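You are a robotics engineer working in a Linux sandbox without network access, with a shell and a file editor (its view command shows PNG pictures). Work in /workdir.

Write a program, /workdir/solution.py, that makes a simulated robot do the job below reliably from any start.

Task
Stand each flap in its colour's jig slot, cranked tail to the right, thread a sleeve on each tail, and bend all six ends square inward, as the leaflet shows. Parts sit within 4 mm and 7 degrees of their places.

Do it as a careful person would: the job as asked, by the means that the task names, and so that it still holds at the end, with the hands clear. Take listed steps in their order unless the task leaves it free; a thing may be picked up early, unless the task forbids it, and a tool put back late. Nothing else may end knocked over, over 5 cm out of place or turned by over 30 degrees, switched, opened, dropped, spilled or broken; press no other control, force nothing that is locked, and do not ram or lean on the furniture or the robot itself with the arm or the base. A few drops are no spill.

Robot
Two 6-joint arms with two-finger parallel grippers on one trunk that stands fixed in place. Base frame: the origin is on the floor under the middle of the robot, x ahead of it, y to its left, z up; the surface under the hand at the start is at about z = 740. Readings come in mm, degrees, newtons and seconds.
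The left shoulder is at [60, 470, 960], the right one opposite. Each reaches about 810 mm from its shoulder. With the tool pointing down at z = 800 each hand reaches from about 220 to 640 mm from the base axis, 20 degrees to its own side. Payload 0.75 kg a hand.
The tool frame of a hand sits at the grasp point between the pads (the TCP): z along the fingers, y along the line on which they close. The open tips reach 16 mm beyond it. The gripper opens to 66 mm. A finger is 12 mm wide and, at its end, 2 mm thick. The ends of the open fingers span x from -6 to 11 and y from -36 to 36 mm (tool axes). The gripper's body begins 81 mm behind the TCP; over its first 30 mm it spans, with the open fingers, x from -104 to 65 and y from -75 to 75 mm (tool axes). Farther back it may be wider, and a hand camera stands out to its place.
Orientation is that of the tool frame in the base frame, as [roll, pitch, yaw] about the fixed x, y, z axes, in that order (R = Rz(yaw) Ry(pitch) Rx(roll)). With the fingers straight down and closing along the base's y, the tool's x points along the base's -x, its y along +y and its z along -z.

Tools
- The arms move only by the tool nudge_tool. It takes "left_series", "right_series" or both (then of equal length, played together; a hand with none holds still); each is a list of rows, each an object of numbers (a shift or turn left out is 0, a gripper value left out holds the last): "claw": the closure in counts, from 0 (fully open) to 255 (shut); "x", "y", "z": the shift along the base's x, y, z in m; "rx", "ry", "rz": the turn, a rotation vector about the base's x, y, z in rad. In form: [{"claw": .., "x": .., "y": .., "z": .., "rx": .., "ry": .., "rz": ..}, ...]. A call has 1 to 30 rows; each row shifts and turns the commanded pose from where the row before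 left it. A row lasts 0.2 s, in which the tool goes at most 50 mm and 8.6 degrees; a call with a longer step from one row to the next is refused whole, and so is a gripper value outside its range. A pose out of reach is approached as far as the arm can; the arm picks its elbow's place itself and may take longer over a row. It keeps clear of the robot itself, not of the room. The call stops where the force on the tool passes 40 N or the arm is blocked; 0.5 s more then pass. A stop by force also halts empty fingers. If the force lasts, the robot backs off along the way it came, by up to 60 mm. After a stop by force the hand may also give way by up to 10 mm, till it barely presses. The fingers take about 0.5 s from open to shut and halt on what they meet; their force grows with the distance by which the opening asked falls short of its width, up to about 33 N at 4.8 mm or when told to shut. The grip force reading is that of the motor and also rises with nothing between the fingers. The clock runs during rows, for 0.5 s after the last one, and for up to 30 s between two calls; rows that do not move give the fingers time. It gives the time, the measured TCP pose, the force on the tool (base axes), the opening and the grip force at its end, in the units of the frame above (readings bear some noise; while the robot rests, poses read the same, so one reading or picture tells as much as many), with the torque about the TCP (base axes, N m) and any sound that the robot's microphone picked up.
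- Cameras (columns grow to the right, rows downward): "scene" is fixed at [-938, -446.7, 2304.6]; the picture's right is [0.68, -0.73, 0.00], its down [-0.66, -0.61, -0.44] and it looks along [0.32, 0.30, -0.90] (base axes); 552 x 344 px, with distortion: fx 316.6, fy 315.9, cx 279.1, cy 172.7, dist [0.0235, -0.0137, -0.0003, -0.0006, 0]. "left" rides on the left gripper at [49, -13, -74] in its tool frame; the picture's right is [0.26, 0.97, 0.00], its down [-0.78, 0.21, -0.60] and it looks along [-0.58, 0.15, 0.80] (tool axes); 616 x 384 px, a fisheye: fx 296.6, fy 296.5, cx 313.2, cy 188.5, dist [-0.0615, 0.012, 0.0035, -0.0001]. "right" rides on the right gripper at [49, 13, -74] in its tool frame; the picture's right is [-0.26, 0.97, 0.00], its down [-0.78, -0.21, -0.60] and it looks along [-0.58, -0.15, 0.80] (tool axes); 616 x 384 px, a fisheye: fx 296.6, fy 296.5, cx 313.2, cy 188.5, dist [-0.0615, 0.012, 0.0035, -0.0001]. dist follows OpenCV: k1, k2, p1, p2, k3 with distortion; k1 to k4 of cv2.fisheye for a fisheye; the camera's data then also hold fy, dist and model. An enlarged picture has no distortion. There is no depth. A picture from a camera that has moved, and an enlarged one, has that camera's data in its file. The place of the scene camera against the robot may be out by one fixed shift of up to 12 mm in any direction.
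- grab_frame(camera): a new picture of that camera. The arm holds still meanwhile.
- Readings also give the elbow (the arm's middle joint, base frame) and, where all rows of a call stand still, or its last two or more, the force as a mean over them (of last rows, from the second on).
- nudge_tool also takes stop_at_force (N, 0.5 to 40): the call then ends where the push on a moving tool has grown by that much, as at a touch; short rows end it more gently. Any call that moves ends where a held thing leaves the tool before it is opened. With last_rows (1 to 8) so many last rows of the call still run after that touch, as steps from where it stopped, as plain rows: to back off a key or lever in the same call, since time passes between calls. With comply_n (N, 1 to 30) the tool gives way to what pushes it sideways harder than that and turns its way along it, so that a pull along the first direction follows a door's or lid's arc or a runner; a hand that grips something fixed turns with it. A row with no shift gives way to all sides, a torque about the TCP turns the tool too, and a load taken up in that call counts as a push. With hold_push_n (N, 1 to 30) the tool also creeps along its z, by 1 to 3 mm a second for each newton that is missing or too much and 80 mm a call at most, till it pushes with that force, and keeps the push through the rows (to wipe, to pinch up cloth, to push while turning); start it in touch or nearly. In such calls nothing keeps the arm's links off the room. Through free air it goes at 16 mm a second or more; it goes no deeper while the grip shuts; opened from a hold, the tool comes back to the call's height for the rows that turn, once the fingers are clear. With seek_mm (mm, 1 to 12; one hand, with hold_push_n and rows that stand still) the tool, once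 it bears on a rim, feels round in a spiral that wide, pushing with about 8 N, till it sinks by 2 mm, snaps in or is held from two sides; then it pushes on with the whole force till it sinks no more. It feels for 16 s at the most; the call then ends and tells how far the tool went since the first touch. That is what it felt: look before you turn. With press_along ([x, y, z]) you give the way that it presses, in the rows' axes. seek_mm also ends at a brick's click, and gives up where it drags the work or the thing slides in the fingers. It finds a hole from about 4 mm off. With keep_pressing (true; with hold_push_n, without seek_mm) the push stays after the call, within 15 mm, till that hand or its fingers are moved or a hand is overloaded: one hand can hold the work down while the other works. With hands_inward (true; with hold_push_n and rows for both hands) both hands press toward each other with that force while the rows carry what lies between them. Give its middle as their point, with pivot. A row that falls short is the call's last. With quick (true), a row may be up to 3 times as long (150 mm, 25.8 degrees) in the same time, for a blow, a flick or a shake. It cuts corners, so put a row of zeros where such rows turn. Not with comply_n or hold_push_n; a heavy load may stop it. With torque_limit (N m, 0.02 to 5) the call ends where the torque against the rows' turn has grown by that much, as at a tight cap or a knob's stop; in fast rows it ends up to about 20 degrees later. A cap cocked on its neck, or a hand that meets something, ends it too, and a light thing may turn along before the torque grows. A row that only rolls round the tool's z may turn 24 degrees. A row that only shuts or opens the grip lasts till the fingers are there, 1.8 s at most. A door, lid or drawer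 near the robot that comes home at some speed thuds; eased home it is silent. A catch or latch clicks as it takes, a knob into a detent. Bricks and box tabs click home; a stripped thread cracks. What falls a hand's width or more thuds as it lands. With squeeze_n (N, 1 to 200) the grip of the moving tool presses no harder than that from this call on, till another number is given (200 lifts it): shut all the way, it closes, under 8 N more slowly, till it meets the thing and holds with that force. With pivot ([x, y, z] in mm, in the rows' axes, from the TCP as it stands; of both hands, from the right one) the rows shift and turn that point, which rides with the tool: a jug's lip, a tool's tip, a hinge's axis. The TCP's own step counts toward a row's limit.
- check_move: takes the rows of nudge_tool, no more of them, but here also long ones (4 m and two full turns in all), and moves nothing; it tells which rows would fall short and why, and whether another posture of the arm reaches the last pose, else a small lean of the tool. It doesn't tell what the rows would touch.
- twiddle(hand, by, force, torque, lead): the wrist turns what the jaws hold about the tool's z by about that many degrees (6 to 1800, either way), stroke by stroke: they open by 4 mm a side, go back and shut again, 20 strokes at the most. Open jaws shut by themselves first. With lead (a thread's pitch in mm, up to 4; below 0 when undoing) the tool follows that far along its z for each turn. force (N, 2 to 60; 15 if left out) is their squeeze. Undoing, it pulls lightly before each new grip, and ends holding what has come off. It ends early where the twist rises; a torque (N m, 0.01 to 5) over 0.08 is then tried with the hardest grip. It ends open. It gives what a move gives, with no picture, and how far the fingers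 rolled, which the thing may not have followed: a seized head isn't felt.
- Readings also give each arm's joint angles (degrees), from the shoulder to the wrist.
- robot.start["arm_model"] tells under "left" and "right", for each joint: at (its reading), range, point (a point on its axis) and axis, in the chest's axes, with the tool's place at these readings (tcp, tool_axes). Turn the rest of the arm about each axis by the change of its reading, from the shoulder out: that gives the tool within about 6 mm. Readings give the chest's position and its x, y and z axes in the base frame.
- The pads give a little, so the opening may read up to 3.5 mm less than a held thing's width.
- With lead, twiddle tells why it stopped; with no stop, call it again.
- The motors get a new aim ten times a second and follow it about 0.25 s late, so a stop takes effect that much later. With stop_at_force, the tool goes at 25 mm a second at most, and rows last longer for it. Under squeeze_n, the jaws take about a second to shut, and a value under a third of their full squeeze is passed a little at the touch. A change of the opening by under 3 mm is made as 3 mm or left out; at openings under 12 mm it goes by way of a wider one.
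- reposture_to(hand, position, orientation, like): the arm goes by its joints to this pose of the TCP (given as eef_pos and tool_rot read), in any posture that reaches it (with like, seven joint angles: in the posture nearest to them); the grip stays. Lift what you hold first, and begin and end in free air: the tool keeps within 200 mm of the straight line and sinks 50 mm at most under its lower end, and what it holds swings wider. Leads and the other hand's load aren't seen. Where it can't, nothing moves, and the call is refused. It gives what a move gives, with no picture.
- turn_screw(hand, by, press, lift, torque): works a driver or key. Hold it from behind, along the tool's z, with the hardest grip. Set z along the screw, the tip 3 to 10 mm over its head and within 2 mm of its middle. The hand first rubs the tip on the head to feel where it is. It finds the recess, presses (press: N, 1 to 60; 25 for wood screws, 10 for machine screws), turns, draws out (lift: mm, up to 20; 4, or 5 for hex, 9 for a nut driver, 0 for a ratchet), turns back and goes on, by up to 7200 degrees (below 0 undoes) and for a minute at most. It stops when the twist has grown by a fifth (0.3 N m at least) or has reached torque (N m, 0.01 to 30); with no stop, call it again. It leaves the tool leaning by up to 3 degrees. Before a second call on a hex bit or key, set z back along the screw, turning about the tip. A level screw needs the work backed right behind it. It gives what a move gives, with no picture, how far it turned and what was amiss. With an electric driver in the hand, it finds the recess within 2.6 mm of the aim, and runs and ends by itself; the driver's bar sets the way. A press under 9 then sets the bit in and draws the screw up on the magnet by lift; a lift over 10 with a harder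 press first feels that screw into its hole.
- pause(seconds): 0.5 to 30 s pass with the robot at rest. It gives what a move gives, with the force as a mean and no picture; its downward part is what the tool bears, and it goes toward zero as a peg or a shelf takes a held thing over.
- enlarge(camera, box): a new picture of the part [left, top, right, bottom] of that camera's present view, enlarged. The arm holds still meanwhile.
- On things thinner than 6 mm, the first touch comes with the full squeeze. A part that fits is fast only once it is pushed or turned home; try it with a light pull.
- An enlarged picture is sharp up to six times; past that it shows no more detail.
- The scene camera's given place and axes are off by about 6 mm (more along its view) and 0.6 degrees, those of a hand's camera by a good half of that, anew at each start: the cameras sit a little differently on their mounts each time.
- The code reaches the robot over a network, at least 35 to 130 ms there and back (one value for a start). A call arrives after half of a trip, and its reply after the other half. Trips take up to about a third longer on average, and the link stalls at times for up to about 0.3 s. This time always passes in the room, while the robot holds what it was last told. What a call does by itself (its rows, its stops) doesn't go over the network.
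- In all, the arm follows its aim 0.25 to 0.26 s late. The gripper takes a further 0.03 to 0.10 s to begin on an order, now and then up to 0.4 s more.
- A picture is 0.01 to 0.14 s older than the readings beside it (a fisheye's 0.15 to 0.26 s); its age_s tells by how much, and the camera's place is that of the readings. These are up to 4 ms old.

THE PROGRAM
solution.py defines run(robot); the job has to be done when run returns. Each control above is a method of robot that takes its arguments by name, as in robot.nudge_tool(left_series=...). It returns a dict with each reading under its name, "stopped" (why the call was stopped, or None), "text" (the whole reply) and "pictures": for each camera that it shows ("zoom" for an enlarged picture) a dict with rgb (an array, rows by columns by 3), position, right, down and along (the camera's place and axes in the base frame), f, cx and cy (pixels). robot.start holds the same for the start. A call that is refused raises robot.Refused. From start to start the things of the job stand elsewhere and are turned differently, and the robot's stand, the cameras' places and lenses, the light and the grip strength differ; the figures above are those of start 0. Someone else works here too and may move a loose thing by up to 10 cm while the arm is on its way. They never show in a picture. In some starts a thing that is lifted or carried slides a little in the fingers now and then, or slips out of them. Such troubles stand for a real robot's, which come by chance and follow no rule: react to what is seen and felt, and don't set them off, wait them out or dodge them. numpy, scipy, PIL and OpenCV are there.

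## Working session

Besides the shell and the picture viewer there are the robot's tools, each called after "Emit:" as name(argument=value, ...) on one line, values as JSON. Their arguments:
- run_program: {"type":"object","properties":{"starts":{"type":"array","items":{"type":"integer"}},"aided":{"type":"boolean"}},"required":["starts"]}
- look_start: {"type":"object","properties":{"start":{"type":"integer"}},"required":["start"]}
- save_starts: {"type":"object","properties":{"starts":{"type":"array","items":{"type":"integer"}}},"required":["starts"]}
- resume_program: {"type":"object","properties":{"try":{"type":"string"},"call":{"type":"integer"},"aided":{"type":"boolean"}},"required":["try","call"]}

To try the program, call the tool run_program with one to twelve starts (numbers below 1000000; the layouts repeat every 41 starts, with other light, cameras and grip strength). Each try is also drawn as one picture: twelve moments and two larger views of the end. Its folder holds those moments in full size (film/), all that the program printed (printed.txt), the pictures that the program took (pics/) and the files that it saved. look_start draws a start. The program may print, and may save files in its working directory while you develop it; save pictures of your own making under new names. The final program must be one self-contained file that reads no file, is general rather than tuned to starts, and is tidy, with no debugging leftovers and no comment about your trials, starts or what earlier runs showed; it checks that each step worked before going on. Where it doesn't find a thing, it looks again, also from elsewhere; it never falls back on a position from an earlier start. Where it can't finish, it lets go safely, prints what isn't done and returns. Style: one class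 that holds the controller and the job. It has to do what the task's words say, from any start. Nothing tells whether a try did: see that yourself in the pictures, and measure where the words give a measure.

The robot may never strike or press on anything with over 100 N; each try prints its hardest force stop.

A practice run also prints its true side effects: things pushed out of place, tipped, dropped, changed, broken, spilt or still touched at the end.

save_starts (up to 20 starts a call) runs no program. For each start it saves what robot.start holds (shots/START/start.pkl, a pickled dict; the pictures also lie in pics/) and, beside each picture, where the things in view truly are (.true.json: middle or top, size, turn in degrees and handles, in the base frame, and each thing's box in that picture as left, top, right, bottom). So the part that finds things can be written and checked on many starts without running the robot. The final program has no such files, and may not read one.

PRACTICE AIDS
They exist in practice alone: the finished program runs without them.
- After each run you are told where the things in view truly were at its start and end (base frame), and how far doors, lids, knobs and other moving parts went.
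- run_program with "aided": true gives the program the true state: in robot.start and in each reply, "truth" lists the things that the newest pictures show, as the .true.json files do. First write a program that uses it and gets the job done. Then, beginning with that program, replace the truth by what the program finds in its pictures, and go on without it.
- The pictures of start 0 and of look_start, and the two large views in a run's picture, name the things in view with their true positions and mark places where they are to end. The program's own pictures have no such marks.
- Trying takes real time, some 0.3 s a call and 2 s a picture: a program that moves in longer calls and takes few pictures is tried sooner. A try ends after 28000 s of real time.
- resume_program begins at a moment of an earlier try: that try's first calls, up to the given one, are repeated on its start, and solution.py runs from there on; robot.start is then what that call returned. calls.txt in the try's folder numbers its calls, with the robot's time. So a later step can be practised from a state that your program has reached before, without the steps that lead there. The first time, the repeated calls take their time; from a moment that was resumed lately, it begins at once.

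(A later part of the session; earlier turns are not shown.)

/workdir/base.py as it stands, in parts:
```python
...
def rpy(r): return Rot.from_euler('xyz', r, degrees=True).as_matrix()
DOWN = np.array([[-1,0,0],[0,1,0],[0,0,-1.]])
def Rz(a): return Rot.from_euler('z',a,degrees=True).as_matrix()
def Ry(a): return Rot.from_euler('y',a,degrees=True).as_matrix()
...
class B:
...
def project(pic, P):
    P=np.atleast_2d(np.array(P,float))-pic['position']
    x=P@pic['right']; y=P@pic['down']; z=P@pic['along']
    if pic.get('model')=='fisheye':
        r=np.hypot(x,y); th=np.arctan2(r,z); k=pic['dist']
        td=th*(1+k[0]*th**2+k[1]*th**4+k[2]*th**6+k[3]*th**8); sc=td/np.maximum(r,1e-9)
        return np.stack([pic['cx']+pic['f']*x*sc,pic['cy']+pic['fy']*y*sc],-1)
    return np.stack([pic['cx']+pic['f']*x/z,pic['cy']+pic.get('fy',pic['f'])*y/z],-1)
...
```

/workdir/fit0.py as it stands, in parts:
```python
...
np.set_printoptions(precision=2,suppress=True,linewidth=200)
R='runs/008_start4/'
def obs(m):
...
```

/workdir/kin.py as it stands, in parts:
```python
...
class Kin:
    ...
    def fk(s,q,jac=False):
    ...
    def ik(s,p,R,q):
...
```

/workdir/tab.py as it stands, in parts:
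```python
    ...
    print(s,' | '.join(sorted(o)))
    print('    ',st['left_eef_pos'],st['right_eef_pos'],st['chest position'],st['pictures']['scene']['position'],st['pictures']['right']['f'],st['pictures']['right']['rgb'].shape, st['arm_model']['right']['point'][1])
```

View /workdir/v.png

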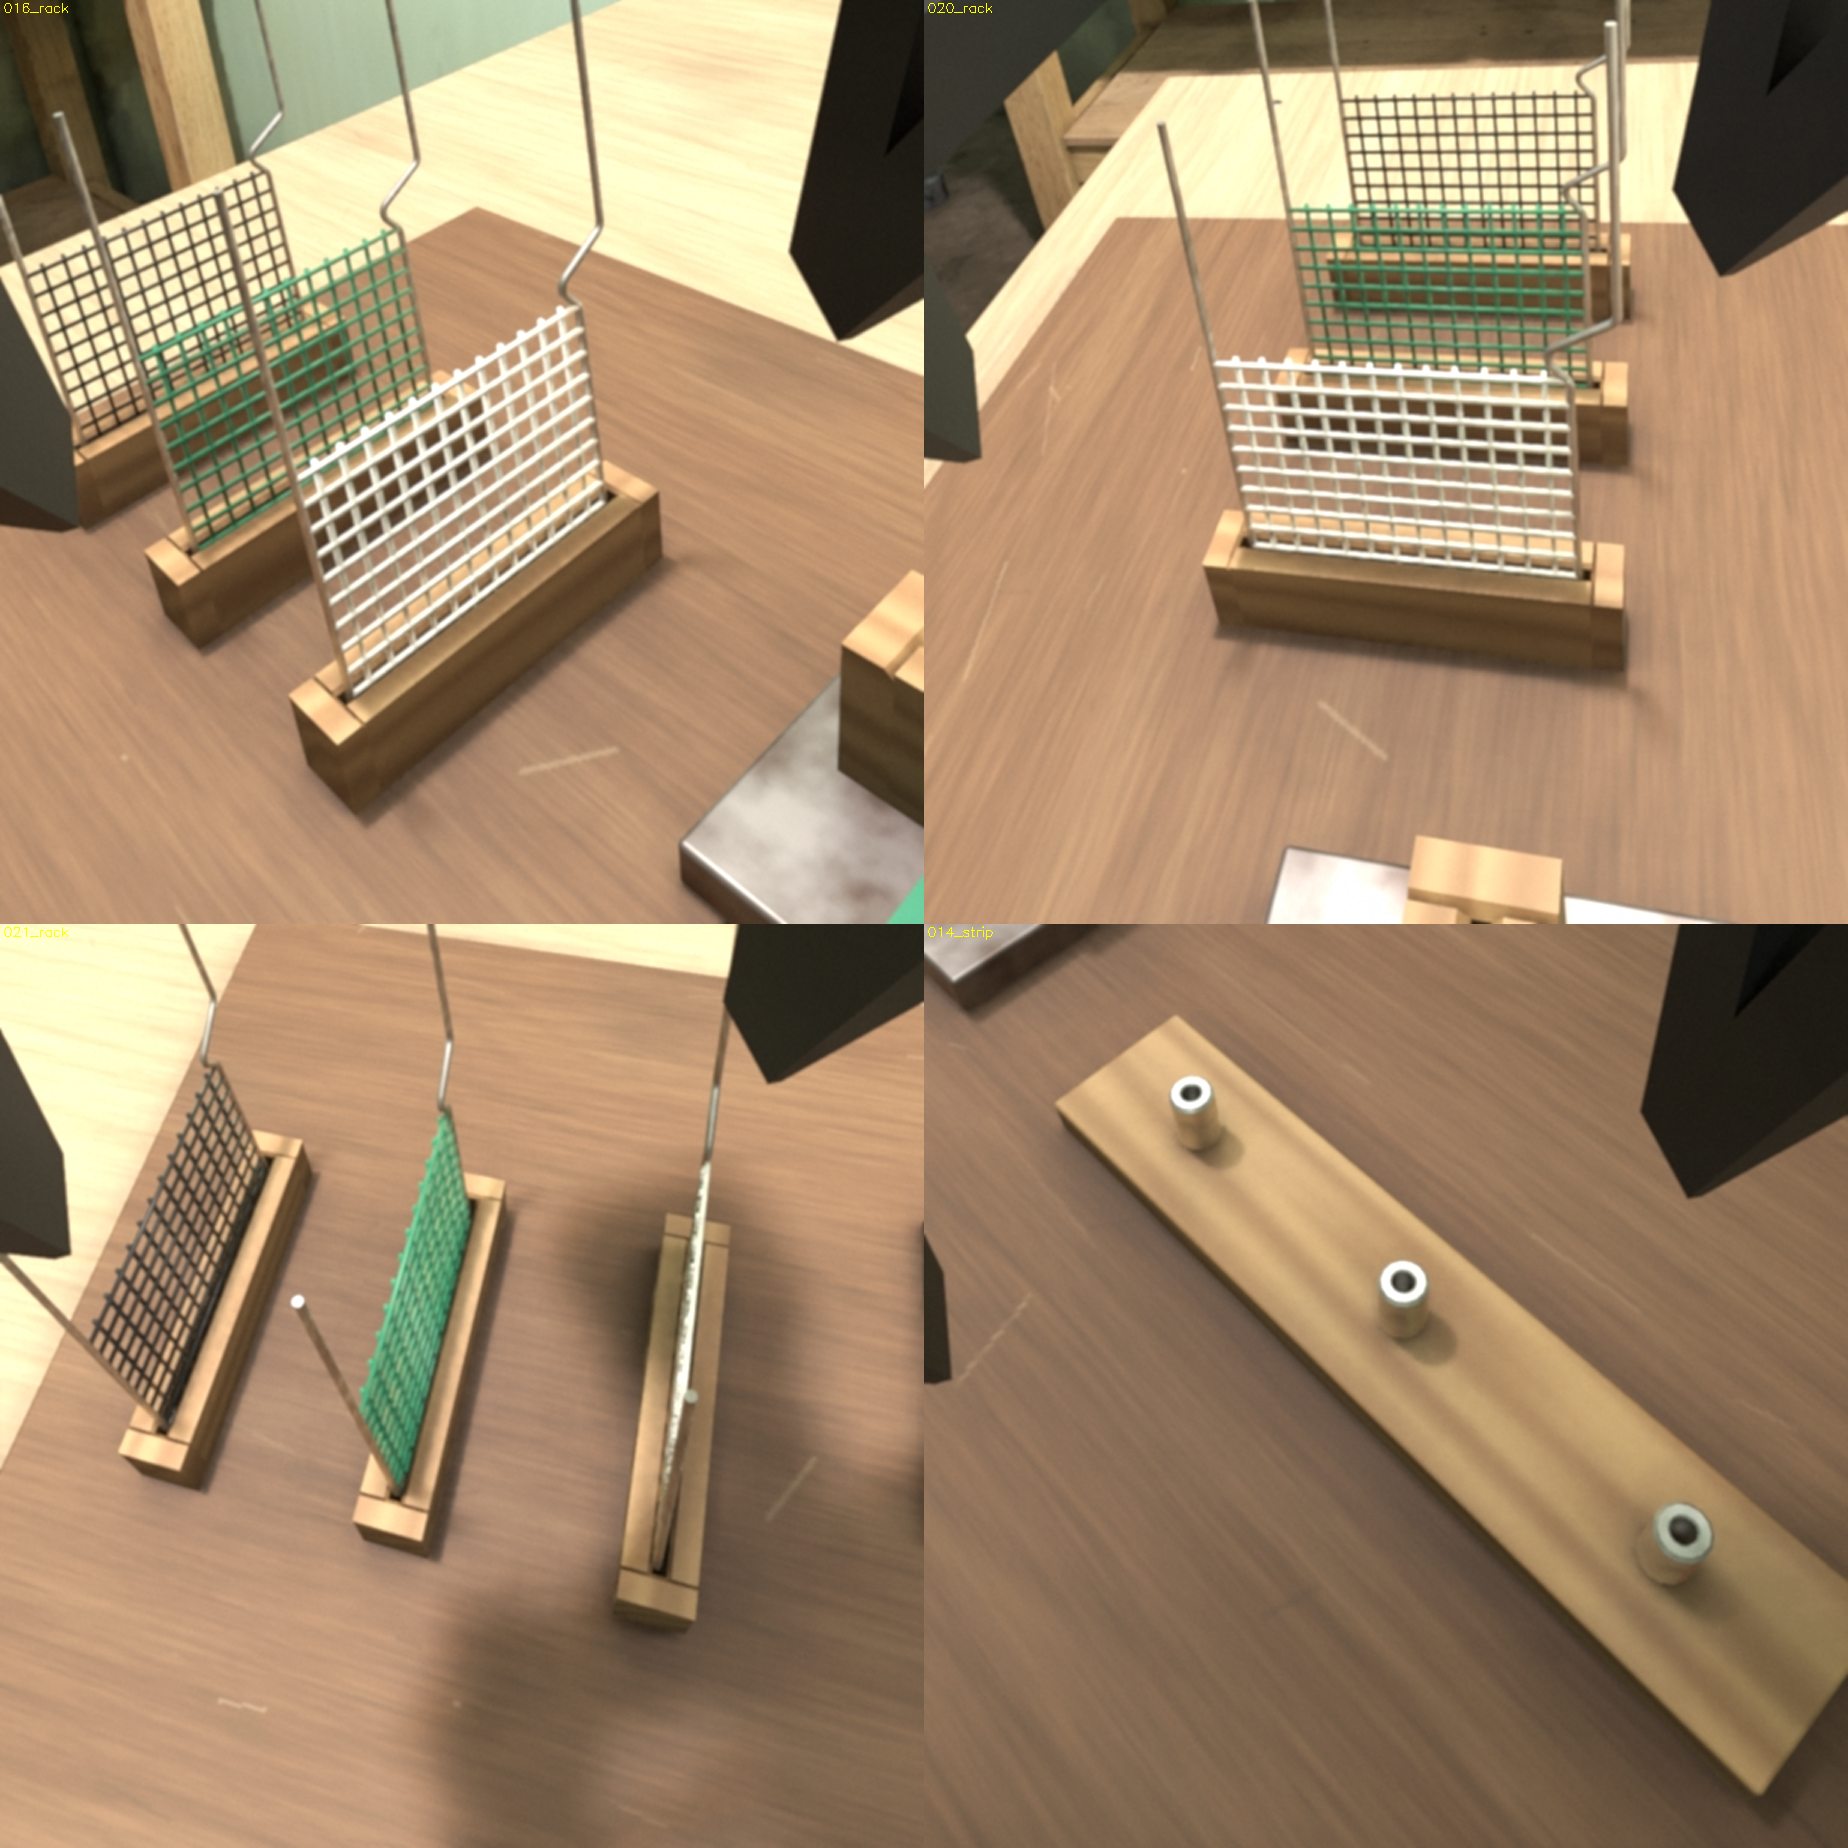

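```bash
cd /workdir; cat > fit1.py <<'E'
import pickle,numpy as np
from scipy.optimize import least_squares
from base import *
np.set_printoptions(precision=2,suppress=True,linewidth=200)
R='runs/008_start4/'
def obs(m):
    cx,cy,Lr,Wr,sx,sl,sw=m
    T=lambda s,i,j,z=780:[cx+i*Lr,cy+65*s+j*Wr,z]; Bo=lambda s,i,j:T(s,i,j,758); S=lambda i,j,z=768:[-30+i*sw,sx+j*sl,z]
    return {'016_rack':((0,0),[(T(0,-1,1),290,695),(T(0,-1,-1),338,744),(Bo(0,-1,-1),358,811),(T(0,1,-1),659,491),(T(0,1,1),608,461),(Bo(0,1,-1),662,554),(T(1,-1,1),146,551),(T(1,-1,-1),180,586),(Bo(1,-1,-1),201,648),([12,182,804],911,571),([-12,182,804],842,645),([-12,182,770],839,770),([-44.5,194.5,770],682,844),([130,440,758],477,207)]),
    '020_rack':((924,0),[(T(0,-1,-1),1204,565),(T(0,-1,1),1224,511),(T(0,1,-1),1623,606),(T(0,1,1),1623,545),(Bo(0,-1,-1),1220,625),(Bo(0,1,-1),1623,670),([-190,440,758],1119,218),([-12,182,804],1418,836),([12,182,804],1562,859),([-44.5,194.5,770],1288,848),(T(1,1,-1),1627,406),(T(2,-1,-1),1329,261),(T(2,1,-1),1630,265)]),
    '021_rack':((0,924),[(T(0,-1,1),617,1600),(T(0,-1,-1),696,1620),(T(0,1,1),667,1214),(T(0,1,-1),729,1224),(T(1,-1,1),353,1522),(T(1,-1,-1),424,1541),(T(1,1,-1),505,1180),(T(2,-1,1),119,1450),(T(2,-1,-1),182,1468),(T(2,1,-1),302,1140),(Bo(2,-1,-1),198,1489)]),
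    '014_strip':((924,924),[(S(1,1),1176,1016),(S(-1,1),1056,1103),(S(-1,-1),1759,1794),([-30,-270,783],1191,1094),([-30,-330,783],1403,1283),([-30,-390,783],1683,1530),([-44.5,-194.5,770],956,982)])}
m0=[-30,260,50,10,-330,90,18]; K=list(obs(m0)); pics={k:pickle.load(open(R+k+'.pkl','rb')) for k in K}
J0=np.array([460,-290,0])
def cam(k,x):
    p=dict(pics[k]); Q=Rot.from_rotvec(x[3:]).as_matrix(); p['position']=p['position']+x[:3]
    for a in('right','down','along'): p[a]=Q@p[a]
    return p
def pix(u,v,o): return np.array([615-((u-o[0]+.5)/1.5-.5),615-((v-o[1]+.5)/1.5-.5)])
def res(x):
    O=obs(x[:7]); r=[]
    for i,k in enumerate(K):
        c=cam(k,x[7+6*i:13+6*i]); o,l=O[k]
        r+= [project(c,np.array(P)+J0)[0]-pix(u,v,o) for P,u,v in l]
    return np.ravel(r)
s=least_squares(res,np.r_[m0,np.zeros(24)],x_scale='jac')
print(s.x[:7],np.std(s.fun))
for i,k in enumerate(K): x=s.x[7+6*i:13+6*i]; print(k,x[:3],np.degrees(x[3:]))
def ray(k,u,v):
    i=K.index(k); c=cam(k,s.x[7+6*i:13+6*i]); a,b=pix(u,v,obs(m0)[k][0]); d=c['along']+c['right']*(a-c['cx'])/c['f']+c['down']*(b-c['cy'])/c['f']
    return c['position']-J0,d/np.linalg.norm(d)
def tri(*l):
    A=0;b=0
    for k,u,v in l:
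        o,d=ray(k,u,v); M=np.eye(3)-np.outer(d,d); A=A+M; b=b+M@o
    return np.linalg.solve(A,b)
a,b,c=K[:3]
print('leg tip',tri((a,219,190),(b,1161,125),(c,692,1396)),'green',tri((a,58,114),(c,298,1302)))
print('outer',tri((a,599,228),(b,1616,322)),'inner',tri((a,563,289),(b,1547,355)),'ftop',tri((a,579,308),(b,1572,387)))
def pl(k,u,v):
    o,d=ray(k,u,v); n=np.array([0,1,-0.05]); p0=np.array([0,263,820]); return o+d*((p0-o)@n)/(d@n)
for n,uv in [('legtip',(1161,125)),('tailtip',(1610,23)),('outer',(1616,322)),('inner',(1547,355)),('ftop',(1572,387)),('meshL',(1217,363)),('meshR',(1573,381)),('legbot',(1248,535)),('fr bot',(1578,570)),('row2',(1220,385)),('row10',(1252,546)),('col1',(1236,358)),('col12',(1543,372))]: print(n,pl(b,*uv))
E
python3 fit1.py
```

```text
[ -30.17  260.7    50.14    8.73 -329.99   89.79   17.55] 0.8101604912207093
016_rack [-1.2  -2.   -0.72] [-1.26  0.43  1.88]
020_rack [ 1.85 -2.82 -1.18] [-0.32  0.91  2.12]
021_rack [ 0.41  3.26 -0.92] [-1.96  0.77  1.63]
014_strip [-0.28  0.06 -0.96] [1.05 1.23 1.77]
leg tip [-69.91 268.14 896.07] green [-70.05 333.9  896.44]
outer [ 19.98 265.16 849.77] inner [  5.78 264.28 840.88] ftop [ 10.56 264.29 832.98]
legtip [-70.14 266.8  896.05]
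tailtip [ 20.51 267.72 914.3 ]
outer [ 20.   264.5  849.98]
inner [  5.81 264.05 841.07]
ftop [ 10.6  263.65 832.98]
meshL [-69.37 263.76 835.12]
meshR [ 10.87 263.73 834.58]
legbot [-71.28 261.08 781.5 ]
fr bot [  9.79 260.99 779.86]
row2 [-69.84 263.44 828.76]
row10 [-70.85 260.89 777.81]
col1 [-64.39 263.84 836.79]
col12 [  4.75 263.83 836.59]
```

```bash
cd /workdir; cat > solution.py <<'E'
import sys; sys.path.insert(0,'/workdir')
from base import *
from kin import *
def run(robot):
    b=B(robot); h='right'; k=Kin(robot.start,h)
    p=np.array([450,-290,950.]); R0=Rz(10)@Ry(-45)@DOWN
    r=robot.reposture_to(hand=h,position=list(p),orientation=list(Rot.from_matrix(R0).as_euler('xyz',degrees=True)))
    b.cmd[h]=(p,R0); b.last=r
    q0=k.ik(p,R0,k.at); print(np.degrees(q0), r['right_joint angles'])
    log=[]; rng=np.random.default_rng(0)
    def seq(qs,tag):
        rows=[]
        for q in qs:
            a,R=k.fk(q); rows+=b.rows(h,a,R,n=1); b.cmd[h]=(a,R)
        r=robot.nudge_tool(right_series=rows)
        log.append((tag,np.array(qs),r['right_eef_pos'],r['right_tool_rot'],r['right_joint angles'],r['right_wrist_force'],r['right_torque']))
    D=np.radians
    for i in range(16):
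        q=q0+D(rng.uniform(-.3,.3,6)); o=D(np.array([2,-2.5,2.5,2,2,2]))
        seq([q+o,q+o,q+o/2,q],'all'); seq([q],'all_wait')
    seq([q0],'x')
    for i in range(20):
        q=q0.copy(); q[3:5]+=D(rng.uniform(-.7,.7,2)); o=D(np.array([0,0,0,1.2,1.2,0]))
        seq([q+o,q+o,q],'wrist'); seq([q],'wrist_wait')
    for i in range(20):
        q=q0.copy(); q[3:5]+=D(rng.uniform(-.7,.7,2)); o=D(np.array([0,0,0,1.2,1.2,0]))
        seq([q+o,q+o,q+o*.75,q+o*.5,q+o*.25,q],'wslow')
    for i in range(16):
        q=q0+D(rng.uniform(-.3,.3,6)); o=D(np.array([1.2,-1.5,1.5,1,1,1]))
        seq([q+o*a for a in (1,-.9,.8,-.7,.62,-.55,.48,-.42,.36,-.3,.25,-.2,.1,0)],'dither')
    pickle.dump(log,open('log.pkl','wb'))
E
cat > an.py <<'E'
import pickle,numpy as np,sys,glob
from kin import *
np.set_printoptions(precision=2,suppress=True,linewidth=200)
for f in sys.argv[1:]:
  s=f.split('start')[1].split('/')[0]
  st=pickle.load(open(f'shots/{s}/start.pkl','rb')); k=Kin(st,'right')
  L=pickle.load(open(f,'rb'))
  for tag in dict.fromkeys(l[0] for l in L):
    l=[x for x in L if x[0]==tag]
    if len(l)<3: continue
    e=np.array([np.array(x[2])-k.fk(x[1][-1])[0] for x in l])
    je=np.array([(np.degrees(k.ik(np.array(x[2]),rpy(x[3]),x[1][-1]))+np.array(x[4])[J])/2-np.degrees(x[1][-1]) for x in l])
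    print(tag,'pos mean',e[1:].mean(0),'sd',e[1:].std(0),'joint mean',je[1:].mean(0),'sd',je[1:].std(0))
E
```

```text
(no output)
```

Emit:
run_program(starts=[0,4], aided=true)

```text
start 0: the program ran to its end; ended at 165 s after 110 calls; force stops 0; side effects: none; picture: runs/009_start0/film.png
truly, at the start (base frame, mm): green leaf flap middle [435.0, 88.0, 820.0], turned 0.0 degrees; barrel sleeve middle [430.0, -510.0, 775.0], turned -90.0 degrees; white leaf flap middle [435.0, 23.0, 820.0], turned 0.0 degrees; barrel sleeve middle [430.0, -570.0, 775.0], turned -90.0 degrees; black leaf flap middle [435.0, 153.0, 820.0], turned 0.0 degrees; barrel sleeve middle [430.0, -630.0, 775.0], turned -90.0 degrees; black flap leg end middle [390.0, 155.0, 880.0], turned to -0.0 degrees (shut -110.0, open 110.0); green flap leg end middle [390.0, 90.0, 880.0], turned to -0.0 degrees (shut -110.0, open 110.0); white flap leg end middle [390.0, 25.0, 880.0], turned to 0.0 degrees (shut -110.0, open 110.0); flap jig middle [460.0, -240.0, 781.0], turned -90.0 degrees; flap work board middle [430.0, -240.0, 760.0], turned -90.0 degrees
truly, at the end (base frame, mm): green leaf flap middle [435.0, 88.0, 820.0], turned 0.0 degrees; white leaf flap middle [435.0, 23.0, 820.0], turned 0.0 degrees; black leaf flap middle [435.0, 153.0, 820.0], turned 0.0 degrees; flap jig middle [460.0, -240.0, 781.0], turned -90.0 degrees; flap work board middle [430.0, -240.0, 760.0], turned -90.0 degrees; white flap tail end middle [480.0, 26.0, 898.0], turned to -0.0 degrees (shut -110.0, open 110.0); flap batch leaflet middle [785.0, -228.0, 873.0], turned -73.0 degrees
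truly, parts that move: black flap leg end turns from -110 (shut) to 110 (open) degrees: -0 at the start, -0 to -0 on the way, -0 at the end; green flap leg end turns from -110 (shut) to 110 (open) degrees: -0 at the start, -0 to -0 on the way, -0 at the end; white flap leg end turns from -110 (shut) to 110 (open) degrees: 0 at the start, 0 to 0 on the way, 0 at the end; white flap tail end turns from -110 (shut) to 110 (open) degrees: -0 at the start, -0 to -0 on the way, -0 at the end
[ 31.7853187   -2.10773727 126.80529201 -51.54104037  19.56775117
  65.60931656] [32.2, -0.9, 0.0, 126.9, -51.8, 19.7, 65.9]

start 4: the program ran to its end; ended at 173 s after 110 calls; force stops 0; side effects: none; picture: runs/009_start4/film.png
truly, at the start (base frame, mm): green leaf flap middle [435.0, 38.0, 820.0], turned 0.0 degrees; barrel sleeve middle [430.0, -560.0, 775.0], turned -90.0 degrees; white leaf flap middle [435.0, -27.0, 820.0], turned 0.0 degrees; barrel sleeve middle [430.0, -620.0, 775.0], turned -90.0 degrees; black leaf flap middle [435.0, 103.0, 820.0], turned 0.0 degrees; barrel sleeve middle [430.0, -680.0, 775.0], turned -90.0 degrees; black flap leg end middle [390.0, 105.0, 880.0], turned to -0.0 degrees (shut -110.0, open 110.0); black flap tail end middle [480.0, 106.0, 898.0], turned to 0.0 degrees (shut -110.0, open 110.0); green flap leg end middle [390.0, 40.0, 880.0], turned to -0.0 degrees (shut -110.0, open 110.0); white flap leg end middle [390.0, -25.0, 880.0], turned to 0.0 degrees (shut -110.0, open 110.0); flap jig middle [460.0, -290.0, 781.0], turned -90.0 degrees; flap work board middle [430.0, -290.0, 760.0], turned -90.0 degrees
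truly, at the end (base frame, mm): green leaf flap middle [435.0, 38.0, 820.0], turned 0.0 degrees; white leaf flap middle [435.0, -27.0, 820.0], turned 0.0 degrees; black leaf flap middle [435.0, 103.0, 820.0], turned 0.0 degrees; black flap leg end middle [390.0, 105.0, 880.0], turned to -0.0 degrees (shut -110.0, open 110.0); black flap tail end middle [480.0, 106.0, 898.0], turned to 0.0 degrees (shut -110.0, open 110.0); green flap leg end middle [390.0, 40.0, 880.0], turned to -0.0 degrees (shut -110.0, open 110.0); flap jig middle [460.0, -290.0, 781.0], turned -90.0 degrees; flap work board middle [430.0, -290.0, 760.0], turned -90.0 degrees; white flap leg end middle [390.0, -25.0, 880.0], turned to 0.0 degrees (shut -110.0, open 110.0); white flap tail end middle [480.0, -24.0, 898.0], turned to -0.0 degrees (shut -110.0, open 110.0); flap batch leaflet middle [757.0, -211.0, 873.0], turned -100.0 degrees
truly, parts that move: black flap leg end turns from -110 (shut) to 110 (open) degrees: -0 at the start, -0 to -0 on the way, -0 at the end; black flap tail end turns from -110 (shut) to 110 (open) degrees: 0 at the start, 0 to 0 on the way, 0 at the end; green flap leg end turns from -110 (shut) to 110 (open) degrees: -0 at the start, -0 to -0 on the way, -0 at the end; white flap leg end turns from -110 (shut) to 110 (open) degrees: 0 at the start, 0 to 0 on the way, 0 at the end; white flap tail end turns from -110 (shut) to 110 (open) degrees: -0 at the start, -0 to -0 on the way, -0 at the end
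[ 31.77357707  -2.09585906 126.78826952 -51.4869954   19.56665321
  65.56475198] [32.0, -0.9, 0.0, 127.0, -51.5, 19.6, 66.0]
```

```bash
cd /workdir; python3 an.py runs/009_start*/log.pkl
```

```text
all pos mean [-6.65 -1.78 -8.88] sd [1.11 1.11 0.83] joint mean [0.3  0.16 1.12 0.37 0.18 0.11] sd [0.25 0.21 0.25 0.63 0.27 0.81]
all_wait pos mean [-6.17 -1.63 -8.69] sd [1.17 1.16 0.88] joint mean [0.29 0.2  1.05 0.27 0.16 0.08] sd [0.25 0.2  0.27 0.61 0.28 0.79]
wrist pos mean [-2.95 -2.27 -8.87] sd [0.64 0.72 0.6 ] joint mean [-0.01  0.69  0.54  0.16  0.19  0.02] sd [0.09 0.01 0.09 0.42 0.18 0.44]
wrist_wait pos mean [-2.9  -2.18 -8.79] sd [0.64 0.72 0.58] joint mean [-0.02  0.69  0.54  0.15  0.15 -0.04] sd [0.08 0.02 0.09 0.48 0.2  0.46]
wslow pos mean [-2.28 -2.14 -8.61] sd [0.5  0.9  0.64] joint mean [ 0.11  0.78  0.49 -0.82  0.32  1.19] sd [0.14 0.09 0.02 0.66 0.2  0.7 ]
dither pos mean [ -2.18  -1.06 -12.92] sd [0.86 1.09 0.86] joint mean [ 0.26  1.46  0.46 -1.5   0.23  1.88] sd [0.15 0.19 0.12 0.4  0.15 0.44]
all pos mean [-5.6  -1.72 -8.46] sd [0.45 0.46 0.39] joint mean [0.21 0.22 1.   0.2  0.07 0.16] sd [0.11 0.06 0.11 0.4  0.15 0.49]
all_wait pos mean [-5.14 -1.65 -8.16] sd [0.48 0.47 0.37] joint mean [0.18 0.26 0.91 0.23 0.08 0.  ] sd [0.08 0.06 0.11 0.34 0.15 0.35]
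wrist pos mean [-2.93 -1.62 -7.81] sd [0.54 0.59 0.55] joint mean [ 0.14  0.59  0.5  -0.1   0.3   0.38] sd [0.04 0.01 0.03 0.59 0.16 0.55]
wrist_wait pos mean [-2.85 -1.44 -7.73] sd [0.56 0.51 0.52] joint mean [ 0.14  0.59  0.5  -0.16  0.25  0.39] sd [0.04 0.02 0.03 0.62 0.16 0.55]
wslow pos mean [-2.27 -2.1  -8.1 ] sd [0.59 0.49 0.6 ] joint mean [ 0.11  0.7   0.49 -0.79  0.34  1.12] sd [0.06 0.07 0.03 0.75 0.19 0.75]
dither pos mean [ -2.13  -0.92 -12.14] sd [0.69 0.55 0.51] joint mean [ 0.27  1.37  0.44 -1.5   0.23  1.84] sd [0.08 0.1  0.12 0.34 0.16 0.39]
```

```bash
cd /workdir; cat > geo.py <<'E'
import cv2
import numpy as np
from scipy.spatial.transform import Rotation

DEG = np.pi / 180
inv = np.linalg.inv


def frame(p=(0, 0, 0), R=np.eye(3)):
    T = np.eye(4)
    T[:3, :3], T[:3, 3] = R, p
    return T


def turn(axis, degrees):
    return frame(R=Rotation.from_euler(axis, degrees, degrees=True).as_matrix())


def screw(x):
    """The pose for a shift x[:3] and a rotation vector x[3:6]."""
    return frame(x[:3], Rotation.from_rotvec(x[3:6]).as_matrix())


def unscrew(T):
    return np.r_[T[:3, 3], Rotation.from_matrix(T[:3, :3]).as_rotvec()]


def carry(T, P):
    return np.asarray(P, float) @ T[:3, :3].T + T[:3, 3]


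def unit(v):
    return v / np.maximum(np.linalg.norm(v, axis=-1, keepdims=True), 1e-9)


# An outline is an array with a row for each sample of an edge or a wire:
# place (0:3), direction (3:6), the normals of the faces that meet there
# (6:9, 9:12; zero where it shows from all sides) and the wire's radius (12).

def line(a, b, faces=((0, 0, 0), (0, 0, 0)), radius=0.0, step=3.0):
    a, b = np.array(a, float), np.array(b, float)
    n = max(1, round(np.linalg.norm(b - a) / step))
    rest = np.r_[unit(b - a), faces[0], faces[1], radius]
    return np.c_[a + np.outer((np.arange(n) + 0.5) / n, b - a), np.tile(rest, (n, 1))]


def box(low, high, step=3.0):
    """The outline of a box that stands on something, or of a label if it is flat."""
    (x0, y0, z0), (x1, y1, z1) = low, high
    corners = [(x0, y0), (x1, y0), (x1, y1), (x0, y1)]
    sides = [(0, -1, 0), (1, 0, 0), (0, 1, 0), (-1, 0, 0)]
    rows = []
    for i, side in enumerate(sides):
        a, b = corners[i], corners[(i + 1) % 4]
        rows.append(line((*a, z1), (*b, z1), ((0, 0, 1), side), step=step))
        if z1 - z0 > 1:
            rows.append(line((*a, z0), (*b, z0), (side, side), step=step))
            rows.append(line((*a, z0), (*a, z1), (side, sides[i - 1]), step=step))
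    return np.vstack(rows)


def placed(T, outline):
    R = T[:3, :3].T
    return np.c_[carry(T, outline[:, :3]), outline[:, 3:6] @ R, outline[:, 6:9] @ R, outline[:, 9:12] @ R, outline[:, 12]]


def hidden(eye, P, boxes):
    """Which of the points P lie behind one of the boxes, seen from eye."""
    ray = P - eye
    ray = np.where(np.abs(ray) < 1e-6, 1e-6, ray)
    out = np.zeros(len(P), bool)
    for low, high in boxes:
        a, b = (np.array(low) + 0.4 - eye) / ray, (np.array(high) - 0.4 - eye) / ray
        near, far = np.minimum(a, b).max(1), np.maximum(a, b).min(1)
        out |= (near < far) & (near < 1) & (far > 0)
    return out


def pixels(pic, P):
    """Where points given in the camera's axes lie in an enlarged picture."""
    return P[..., :2] / np.maximum(P[..., 2:3], 1.0) * pic['f'] + (pic['cx'], pic['cy'])


def drawn(pic, outline):
    """Pixels, normals and half widths of an outline given in the camera's axes."""
    uv = pixels(pic, outline[:, :3])
    along = pixels(pic, outline[:, :3] + 0.1 * outline[:, 3:6]) - uv
    normal = unit(along)[:, ::-1] * (1, -1)
    across = unit(np.cross(outline[:, :3], outline[:, 3:6])) * outline[:, 12:13]
    half = np.abs(((pixels(pic, outline[:, :3] + across) - uv) * normal).sum(1))
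    return uv, normal, half


def sample(image, uv):
    uv = np.asarray(uv, np.float32)
    flat = uv.reshape(len(uv), -1, 2)
    out = cv2.remap(image, flat[..., 0], flat[..., 1], cv2.INTER_LINEAR, borderMode=cv2.BORDER_REPLICATE)
    return out.reshape(uv.shape[:-1] + image.shape[2:])


def tones(rgb, blur=0.8):
    """Log brightness and two colour contrasts, so that light and shade matter little."""
    c = np.log(cv2.GaussianBlur(rgb.astype(np.float32), (0, 0), blur) + 25)
    r, g, b = c[..., 0], c[..., 1], c[..., 2]
    return np.dstack([(r + g + b) / 3, 1.2 * (r - b), 2.0 * (g - (r + b) / 2)]).astype(np.float32)


def responses(pic, uv, normal, half, offsets):
    """How much each sample looks like its edge or wire at each offset along its normal."""
    along = normal[:, ::-1] * (1, -1)

    def step(at):
        mid = uv[:, None] + at[..., None] * normal[:, None]
        change = sum(sample(pic['tones'], mid + (k * along + normal)[:, None])
                     - sample(pic['tones'], mid + (k * along - normal)[:, None]) for k in (-2, 0, 2))
        return np.linalg.norm(change, axis=-1) / 3

    half = np.where(half > 0, np.maximum(half, 1.2), 0)[:, None]
    return np.sqrt(step(offsets - half) * step(offsets + half))
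E
cat > fitlib.py <<'E'
from geo import *
import pickle
DIM=dict(P=130,L=52,W=12,zp=770,lx=-27.5,lw=10.5,ll=30,px=45,py=195,rl=50,rw=8.75,ry=260,sl=90,sw=17.5)
def furniture(d=DIM):
    g=d
    B=[((-g['px'],-g['py'],758),(g['px'],g['py'],g['zp']))]
    B+=[((-g['W'],s*g['P']-g['L'],g['zp']),(g['W'],s*g['P']+g['L'],804)) for s in(1,0,-1)]
    B+=[((-30-g['rl'],g['ry']+65*s-g['rw'],758),(-30+g['rl'],g['ry']+65*s+g['rw'],780)) for s in range(3)]
    B+=[((-30-g['sw'],-330-g['sl'],758),(-30+g['sw'],-330+g['sl'],768))]
    lab=[((g['lx']-g['lw'],s*g['P']-g['ll'],g['zp']),(g['lx']+g['lw'],s*g['P']+g['ll'],g['zp']+.2)) for s in(1,0,-1)]
    return B,np.vstack([box(*b) for b in B+lab]+[box((-190,-440,758),(130,440,758),step=12)])
def visible(pic,C,O,boxes):
    eye=C[:3,3]; to=unit(eye-O[:,:3])
    a,b=(to*O[:,6:9]).sum(1),(to*O[:,9:12]).sum(1)
    ok=(np.maximum(a,b)>0.08)|(np.abs(O[:,6:12]).sum(1)==0)
    ok&=~hidden(eye,O[:,:3],boxes)
    P=carry(inv(C),O[:,:3]); uv=pixels(pic,P)
    ok&=(P[:,2]>20)&(uv>6).all(1)&(uv<609).all(1)
    ok&=sample(pic['free'],uv)>0.5
    return ok
def match(pic,O,reach):
    uv,n,h=drawn(pic,O); st=max(0.5,reach/16); off=np.arange(-16,17)*st
    r=responses(pic,uv,n,h,off[None])
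    peak=np.zeros_like(r,bool); peak[:,1:-1]=(r[:,1:-1]>=r[:,:-2])&(r[:,1:-1]>r[:,2:])
    s=np.where(peak,r/(r+0.25)*np.exp(-0.5*(off/(0.6*reach))**2),0)
    k=np.clip(s.argmax(1),1,len(off)-2); i=np.arange(len(k))
    a,b,c=r[i,k-1],r[i,k],r[i,k+1]
    t=off[k]+st*np.clip(0.5*(a-c)/np.minimum(a-2*b+c,-1e-6),-.5,.5)
    w=np.where(s[i,k]>0,b**2/(b**2+0.08**2),0)
    return uv+t[:,None]*n,n,w
def fit(pic,model,sigma,reaches,x=None):
    """model(x)-> outline in camera axes"""
    x=np.zeros(len(sigma)) if x is None else x; sigma=np.array(sigma,float)
    for reach in reaches:
        aim,n,w=match(pic,model(x),reach)
        res=lambda x:((pixels(pic,model(x)[:,:3])-aim)*n).sum(1)
        r0=res(x); Jm=np.array([(res(x+e*sigma*1e-3)-r0)*1e3 for e in np.eye(len(x))]).T
        d=np.zeros(len(x))
        for sc in (reach/2,reach/3,reach/4,reach/5):
            r=r0+Jm@d; ww=w/(1+(r/max(sc,0.6))**2)**2/(max(reach/3,1.5))**2
            H=Jm.T@(Jm*ww[:,None])
            d=-np.linalg.solve(H+np.eye(len(x)),Jm.T@(ww*r0)+x/sigma)
        x=x+d*sigma
    r=r0+Jm@d
    return x,H/np.outer(sigma,sigma),np.mean(w*(np.abs(r)<1.5)),np.sqrt(np.sum(ww*r*r)/ww.sum())
def shift(pic,O,reach):
    uv,n,h=drawn(pic,O); k=slice(None,None,max(1,len(uv)//300)); uv,n,h=uv[k],n[k],h[k]
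    off=np.arange(-int(reach*1.5),int(reach*1.5)+1.)
    r=responses(pic,uv,n,h,off[None]); r=cv2.GaussianBlur(r/(r+0.15),(0,0),sigmaX=2.5,sigmaY=0.01)
    g=np.arange(-reach,reach+1,2.); S=np.stack(np.meshgrid(g,g),-1).reshape(-1,2)
    sc=r[np.arange(len(uv))[:,None],np.clip(np.rint(n@S.T-off[0]).astype(int),0,len(off)-1)].mean(0)
    return S[sc.argmax()]
def load(f):
    p=pickle.load(open(f,'rb')); p['tones']=tones(p['rgb'])
    dark=(cv2.GaussianBlur(p['rgb'],(0,0),1.5).max(2)<65).astype(np.uint8); dark=cv2.morphologyEx(dark,cv2.MORPH_OPEN,np.ones((25,25)))
    p['free']=1-cv2.dilate(dark,np.ones((15,15))).astype(np.float32)
    p['C']=frame(p['position'],Rotation.from_matrix(np.c_[p['right'],p['down'],p['along']]).as_matrix())
    return p
def overlay(pic,O,f=None,sc=1):
    im=cv2.resize(pic['rgb'][:,:,::-1],None,fx=sc,fy=sc,interpolation=cv2.INTER_CUBIC); uv,n,h=drawn(pic,O)
    for s in(-1,1):
        for u,v in np.rint((uv+s*h[:,None]*n+.5)*sc-.5).astype(int):
            if 0<=u<im.shape[1]-1 and 0<=v<im.shape[0]-1: im[v:v+2,u:u+2]=(0,0,255)
    im=im[::-1,::-1].copy()
    if f: cv2.imwrite(f,im)
    return im
E
cat > fit2.py <<'E'
from fitlib import *
import glob,time
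np.set_printoptions(precision=2,suppress=True,linewidth=200)
B,O=furniture(); out={}
for run,J0 in(('runs/008_start0',(460,-240,0)),('runs/008_start4',(460,-290,0))):
  ims=[]
  for f in sorted(glob.glob(run+'/0*.pkl')):
    p=load(f); C0=inv(frame(J0))@p['C']; t=time.time()
    Ov=O[visible(p,C0,O,B)]; Oc=placed(inv(C0),Ov)
    s=shift(p,Oc,60)
    m=pixels(p,Oc[:,:3]).mean(0); a=unit(np.r_[(m-(p['cx'],p['cy']))/p['f'],1]); b=unit(np.r_[(m+s-(p['cx'],p['cy']))/p['f'],1])
    x=np.r_[0,0,0,np.cross(b,a)]
    sig=[4,4,4,.05,.05,.05]
    x,H,q,rms=fit(p,lambda x:placed(inv(C0@screw(x)),Ov),sig,[24,16,12,8],x)
    Ov=O[visible(p,C0@screw(x),O,B)]
    x,H,q,rms=fit(p,lambda x:placed(inv(C0@screw(x)),Ov),sig,[8,5,3,3],x)
    print(f[-12:],s,x[:3],np.degrees(x[3:]),'q %.2f rms %.2f'%(q,rms),len(Ov),'sd',np.sqrt(np.diag(inv(H)))*[1,1,1,57,57,57],'%.2fs'%(time.time()-t))
    out[f]=(C0@screw(x),H,q); ims.append(cv2.resize(overlay(p,placed(inv(C0@screw(x)),Ov)),None,fx=.5,fy=.5,interpolation=cv2.INTER_AREA))
  ims.append(ims[0]*0); cv2.imwrite('v.png',np.vstack([np.hstack(ims[i:i+6]) for i in range(0,24,6)]))
pickle.dump(out,open('poses.pkl','wb')); print(p['keys'])
E
python3 fit2.py
```

```text
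/000_jig.pkl [-48.  -4.] [-4.54 -1.48 -0.41] [-0.6   4.17  1.15] q 0.61 rms 0.27 309 sd [1.36 0.51 0.32 0.13 0.33 0.11] 0.09s
/001_jig.pkl [-52.  -2.] [ 1.99 -3.02 -2.43] [-1.14  2.76  1.53] q 0.74 rms 0.31 432 sd [0.74 0.42 0.28 0.1  0.18 0.06] 0.11s
/002_jig.pkl [-58.  14.] [ 2.11 -3.29 -4.27] [-0.33  2.97  2.18] q 0.87 rms 0.31 388 sd [0.72 0.37 0.18 0.09 0.17 0.06] 0.07s
/003_jig.pkl [-56.  12.] [-4.21 -4.53 -2.6 ] [-0.45  4.65  1.73] q 0.77 rms 0.38 359 sd [1.02 0.6  0.3  0.15 0.23 0.09] 0.07s
/004_jig.pkl [-50. -36.] [ 6.69 -0.54  1.51] [-2.72  2.04  0.79] q 0.68 rms 0.35 398 sd [0.73 0.51 0.31 0.12 0.17 0.09] 0.11s
/005_jig.pkl [-8. 60.] [-6.55  4.26 -5.73] [4.01 2.06 0.44] q 0.67 rms 0.37 355 sd [0.49 0.77 0.28 0.17 0.11 0.11] 0.10s
/006_jig.pkl [-34. -18.] [-4.94 -2.02 -0.06] [-1.71  3.63  1.28] q 0.61 rms 0.21 356 sd [0.86 0.48 0.24 0.12 0.21 0.07] 0.08s
/007_jig.pkl [-22.  26.] [-4.73  3.81 -1.69] [2.41 2.62 1.27] q 0.63 rms 0.31 344 sd [0.38 0.68 0.19 0.15 0.09 0.08] 0.08s
/008_jig.pkl [ 26. -16.] [-4.4  -6.4  -4.36] [-3.   -0.56 -0.81] q 0.48 rms 0.25 507 sd [1.09 0.93 0.26 0.21 0.24 0.08] 0.12s
/009_jig.pkl [-34.   2.] [ 0.99 -4.18 -2.45] [-0.58  3.47  1.35] q 0.90 rms 0.34 1158 sd [0.75 1.12 0.37 0.17 0.09 0.04] 0.14s
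/010_jig.pkl [  4. -24.] [3.24 3.15 3.01] [-2.79 -0.7  -1.74] q 0.86 rms 0.34 1369 sd [0.81 0.87 0.53 0.1  0.1  0.09] 0.17s
/011_jig.pkl [-8. 22.] [-6.38  1.85 -3.27] [ 3.01  2.24 -0.04] q 0.89 rms 0.32 1006 sd [0.65 0.57 0.34 0.07 0.08 0.07] 0.13s
12_strip.pkl [ 24. -36.] [-2.43  6.36  6.2 ] [-0.57 -0.27 -0.4 ] q 0.85 rms 0.20 175 sd [2.84 2.2  0.52 0.53 0.6  0.16] 0.05s
13_strip.pkl [-36.   4.] [1.1  3.74 2.17] [1.32 2.23 0.44] q 0.53 rms 0.30 198 sd [8.56 2.85 1.41 0.75 1.86 1.04] 0.05s
14_strip.pkl [26. -6.] [-6.97 -2.1   3.02] [-0.71 -0.32 -0.92] q 0.79 rms 0.23 230 sd [1.41 1.87 0.31 0.4  0.32 0.29] 0.05s
015_rack.pkl [ 14. -14.] [ 2.93 -3.08 -4.02] [-1.46 -1.35 -1.63] q 0.41 rms 0.33 460 sd [1.29 0.97 0.75 0.13 0.19 0.15] 0.09s
016_rack.pkl [-56.  56.] [ 7.07 -4.93  3.71] [ 3.09  3.07 -1.08] q 0.42 rms 0.40 508 sd [1.17 1.14 0.8  0.17 0.2  0.18] 0.12s
017_rack.pkl [-52.  16.] [ 4.2  -5.81 -1.68] [-0.16  2.59  0.29] q 0.51 rms 0.33 524 sd [1.46 1.53 0.62 0.28 0.25 0.13] 0.12s
018_rack.pkl [-56. -60.] [-1.86  3.13 -4.71] [-3.29  3.77  2.5 ] q 0.32 rms 0.37 485 sd [1.19 1.07 0.47 0.16 0.2  0.11] 0.12s
019_rack.pkl [-26.  -2.] [ 4.77 -2.32 -1.88] [-0.39  1.53 -0.92] q 0.63 rms 0.35 373 sd [2.26 1.34 0.9  0.21 0.38 0.17] 0.08s
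020_rack.pkl [-36.  -6.] [ 0.69 -2.89 -1.99] [-1.06  2.32  0.86] q 0.38 rms 0.45 475 sd [0.81 1.66 1.32 0.23 0.12 0.2 ] 0.10s
021_rack.pkl [-20. -34.] [ -2.14  -0.63 -10.16] [-2.46  2.18  0.49] q 0.42 rms 0.33 405 sd [1.53 1.82 0.49 0.28 0.22 0.2 ] 0.08s
022_rack.pkl [-18. -24.] [-2.17 -1.84 -9.38] [-2.06  2.01  0.38] q 0.42 rms 0.33 407 sd [1.49 1.71 0.53 0.26 0.22 0.19] 0.09s
/000_jig.pkl [-38.  22.] [ 7.05  1.64 -6.66] [ 1.55  1.01 -1.49] q 0.56 rms 0.23 310 sd [1.27 0.58 0.34 0.14 0.32 0.1 ] 0.07s
/001_jig.pkl [-2. 16.] [-3.34 -3.38 -1.52] [ 0.15  1.14 -1.52] q 0.65 rms 0.25 396 sd [1.01 0.57 0.23 0.14 0.25 0.08] 0.10s
/002_jig.pkl [ 6. 10.] [-2.24 -2.74  1.98] [ 0.1   0.5  -1.87] q 0.77 rms 0.28 373 sd [0.71 0.38 0.17 0.09 0.16 0.07] 0.09s
/003_jig.pkl [ 0. 10.] [-3.79  1.36 -0.96] [ 0.95  1.13 -1.56] q 0.70 rms 0.39 367 sd [1.3  0.67 0.35 0.17 0.29 0.1 ] 0.09s
/004_jig.pkl [-4. 24.] [ 0.53  0.06 -1.39] [ 1.56  0.44 -1.5 ] q 0.67 rms 0.39 445 sd [0.6  0.58 0.25 0.13 0.14 0.07] 0.10s
/005_jig.pkl [-6. -8.] [0.9  2.09 1.02] [ 0.04  0.56 -1.71] q 0.60 rms 0.33 449 sd [0.46 0.86 0.21 0.2  0.1  0.09] 0.10s
/006_jig.pkl [-10.  18.] [-3.18  1.93 -4.22] [ 1.48  1.61 -1.29] q 0.66 rms 0.29 318 sd [0.95 0.58 0.26 0.14 0.22 0.08] 0.07s
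/007_jig.pkl [-2.  4.] [ 0.64  0.28 -0.98] [ 0.35  0.37 -1.51] q 0.67 rms 0.36 341 sd [0.49 0.64 0.22 0.14 0.11 0.1 ] 0.08s
/008_jig.pkl [-24.  18.] [ 1.53  0.17 -1.87] [ 1.22  1.43 -0.94] q 0.72 rms 0.37 515 sd [0.83 0.9  0.24 0.21 0.18 0.08] 0.13s
/009_jig.pkl [0. 6.] [-0.47 -2.03 -0.39] [ 0.54  0.38 -1.81] q 0.89 rms 0.41 1098 sd [1.14 1.21 0.4  0.17 0.14 0.06] 0.15s
/010_jig.pkl [-16.   6.] [-0.14  1.45 -1.85] [ 0.98  2.05 -0.42] q 0.81 rms 0.37 1431 sd [0.82 0.79 0.21 0.09 0.1  0.09] 0.18s
/011_jig.pkl [-4. -6.] [ 0.46 -0.91 -0.32] [-0.86  0.77 -1.48] q 0.85 rms 0.37 1118 sd [0.76 0.88 0.5  0.1  0.09 0.09] 0.16s
12_strip.pkl [-24.  22.] [2.5  7.23 4.52] [ 3.44  1.12 -1.2 ] q 0.81 rms 0.23 178 sd [3.47 2.24 0.58 0.55 0.69 0.2 ] 0.05s
13_strip.pkl [-8. 16.] [ 0.62 -1.12  6.55] [ 0.92  0.58 -1.67] q 0.85 rms 0.14 135 sd [4.87 2.96 1.34 0.66 1.1  0.79] 0.04s
14_strip.pkl [-28.   6.] [-7.31  1.03  3.25] [0.88 3.86 0.49] q 0.79 rms 0.27 235 sd [1.19 2.12 0.33 0.49 0.26 0.25] 0.06s
015_rack.pkl [-22.  16.] [ 0.12 -2.45 -1.24] [ 0.75  1.86 -0.68] q 0.81 rms 0.33 456 sd [0.54 0.51 0.37 0.07 0.09 0.09] 0.10s
016_rack.pkl [-6. 26.] [-0.56 -3.52 -1.09] [ 1.2   1.15 -1.27] q 0.61 rms 0.36 512 sd [0.51 0.5  0.28 0.08 0.09 0.07] 0.13s
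017_rack.pkl [8. 8.] [-0.26 -3.19  0.5 ] [ 0.57  0.18 -1.92] q 0.77 rms 0.31 480 sd [0.65 0.55 0.22 0.1  0.11 0.07] 0.11s
018_rack.pkl [6. 0.] [-2.3  -3.13  1.02] [ 0.03  0.18 -1.81] q 0.73 rms 0.32 476 sd [0.9  0.81 0.25 0.13 0.16 0.08] 0.10s
019_rack.pkl [-8. 22.] [-0.24  0.51 -0.75] [ 1.86  1.3  -0.86] q 0.76 rms 0.35 473 sd [1.22 0.82 0.31 0.14 0.21 0.13] 0.11s
020_rack.pkl [-26.  16.] [-1.73 -1.96 -1.23] [ 0.65  2.27 -0.08] q 0.60 rms 0.40 445 sd [0.55 0.83 0.4  0.13 0.08 0.11] 0.10s
021_rack.pkl [10. 12.] [-0.54 -2.28  0.51] [ 0.86  0.1  -2.07] q 0.74 rms 0.34 400 sd [1.19 1.14 0.35 0.19 0.18 0.14] 0.09s
022_rack.pkl [12. 10.] [-0.81 -1.94  0.57] [ 0.91  0.09 -2.06] q 0.75 rms 0.36 397 sd [1.27 1.21 0.37 0.21 0.19 0.14] 0.10s
['stopped', 'text', '2.40 times; it has an f, cx and cy of its own', 'truth', 'pictures']
```

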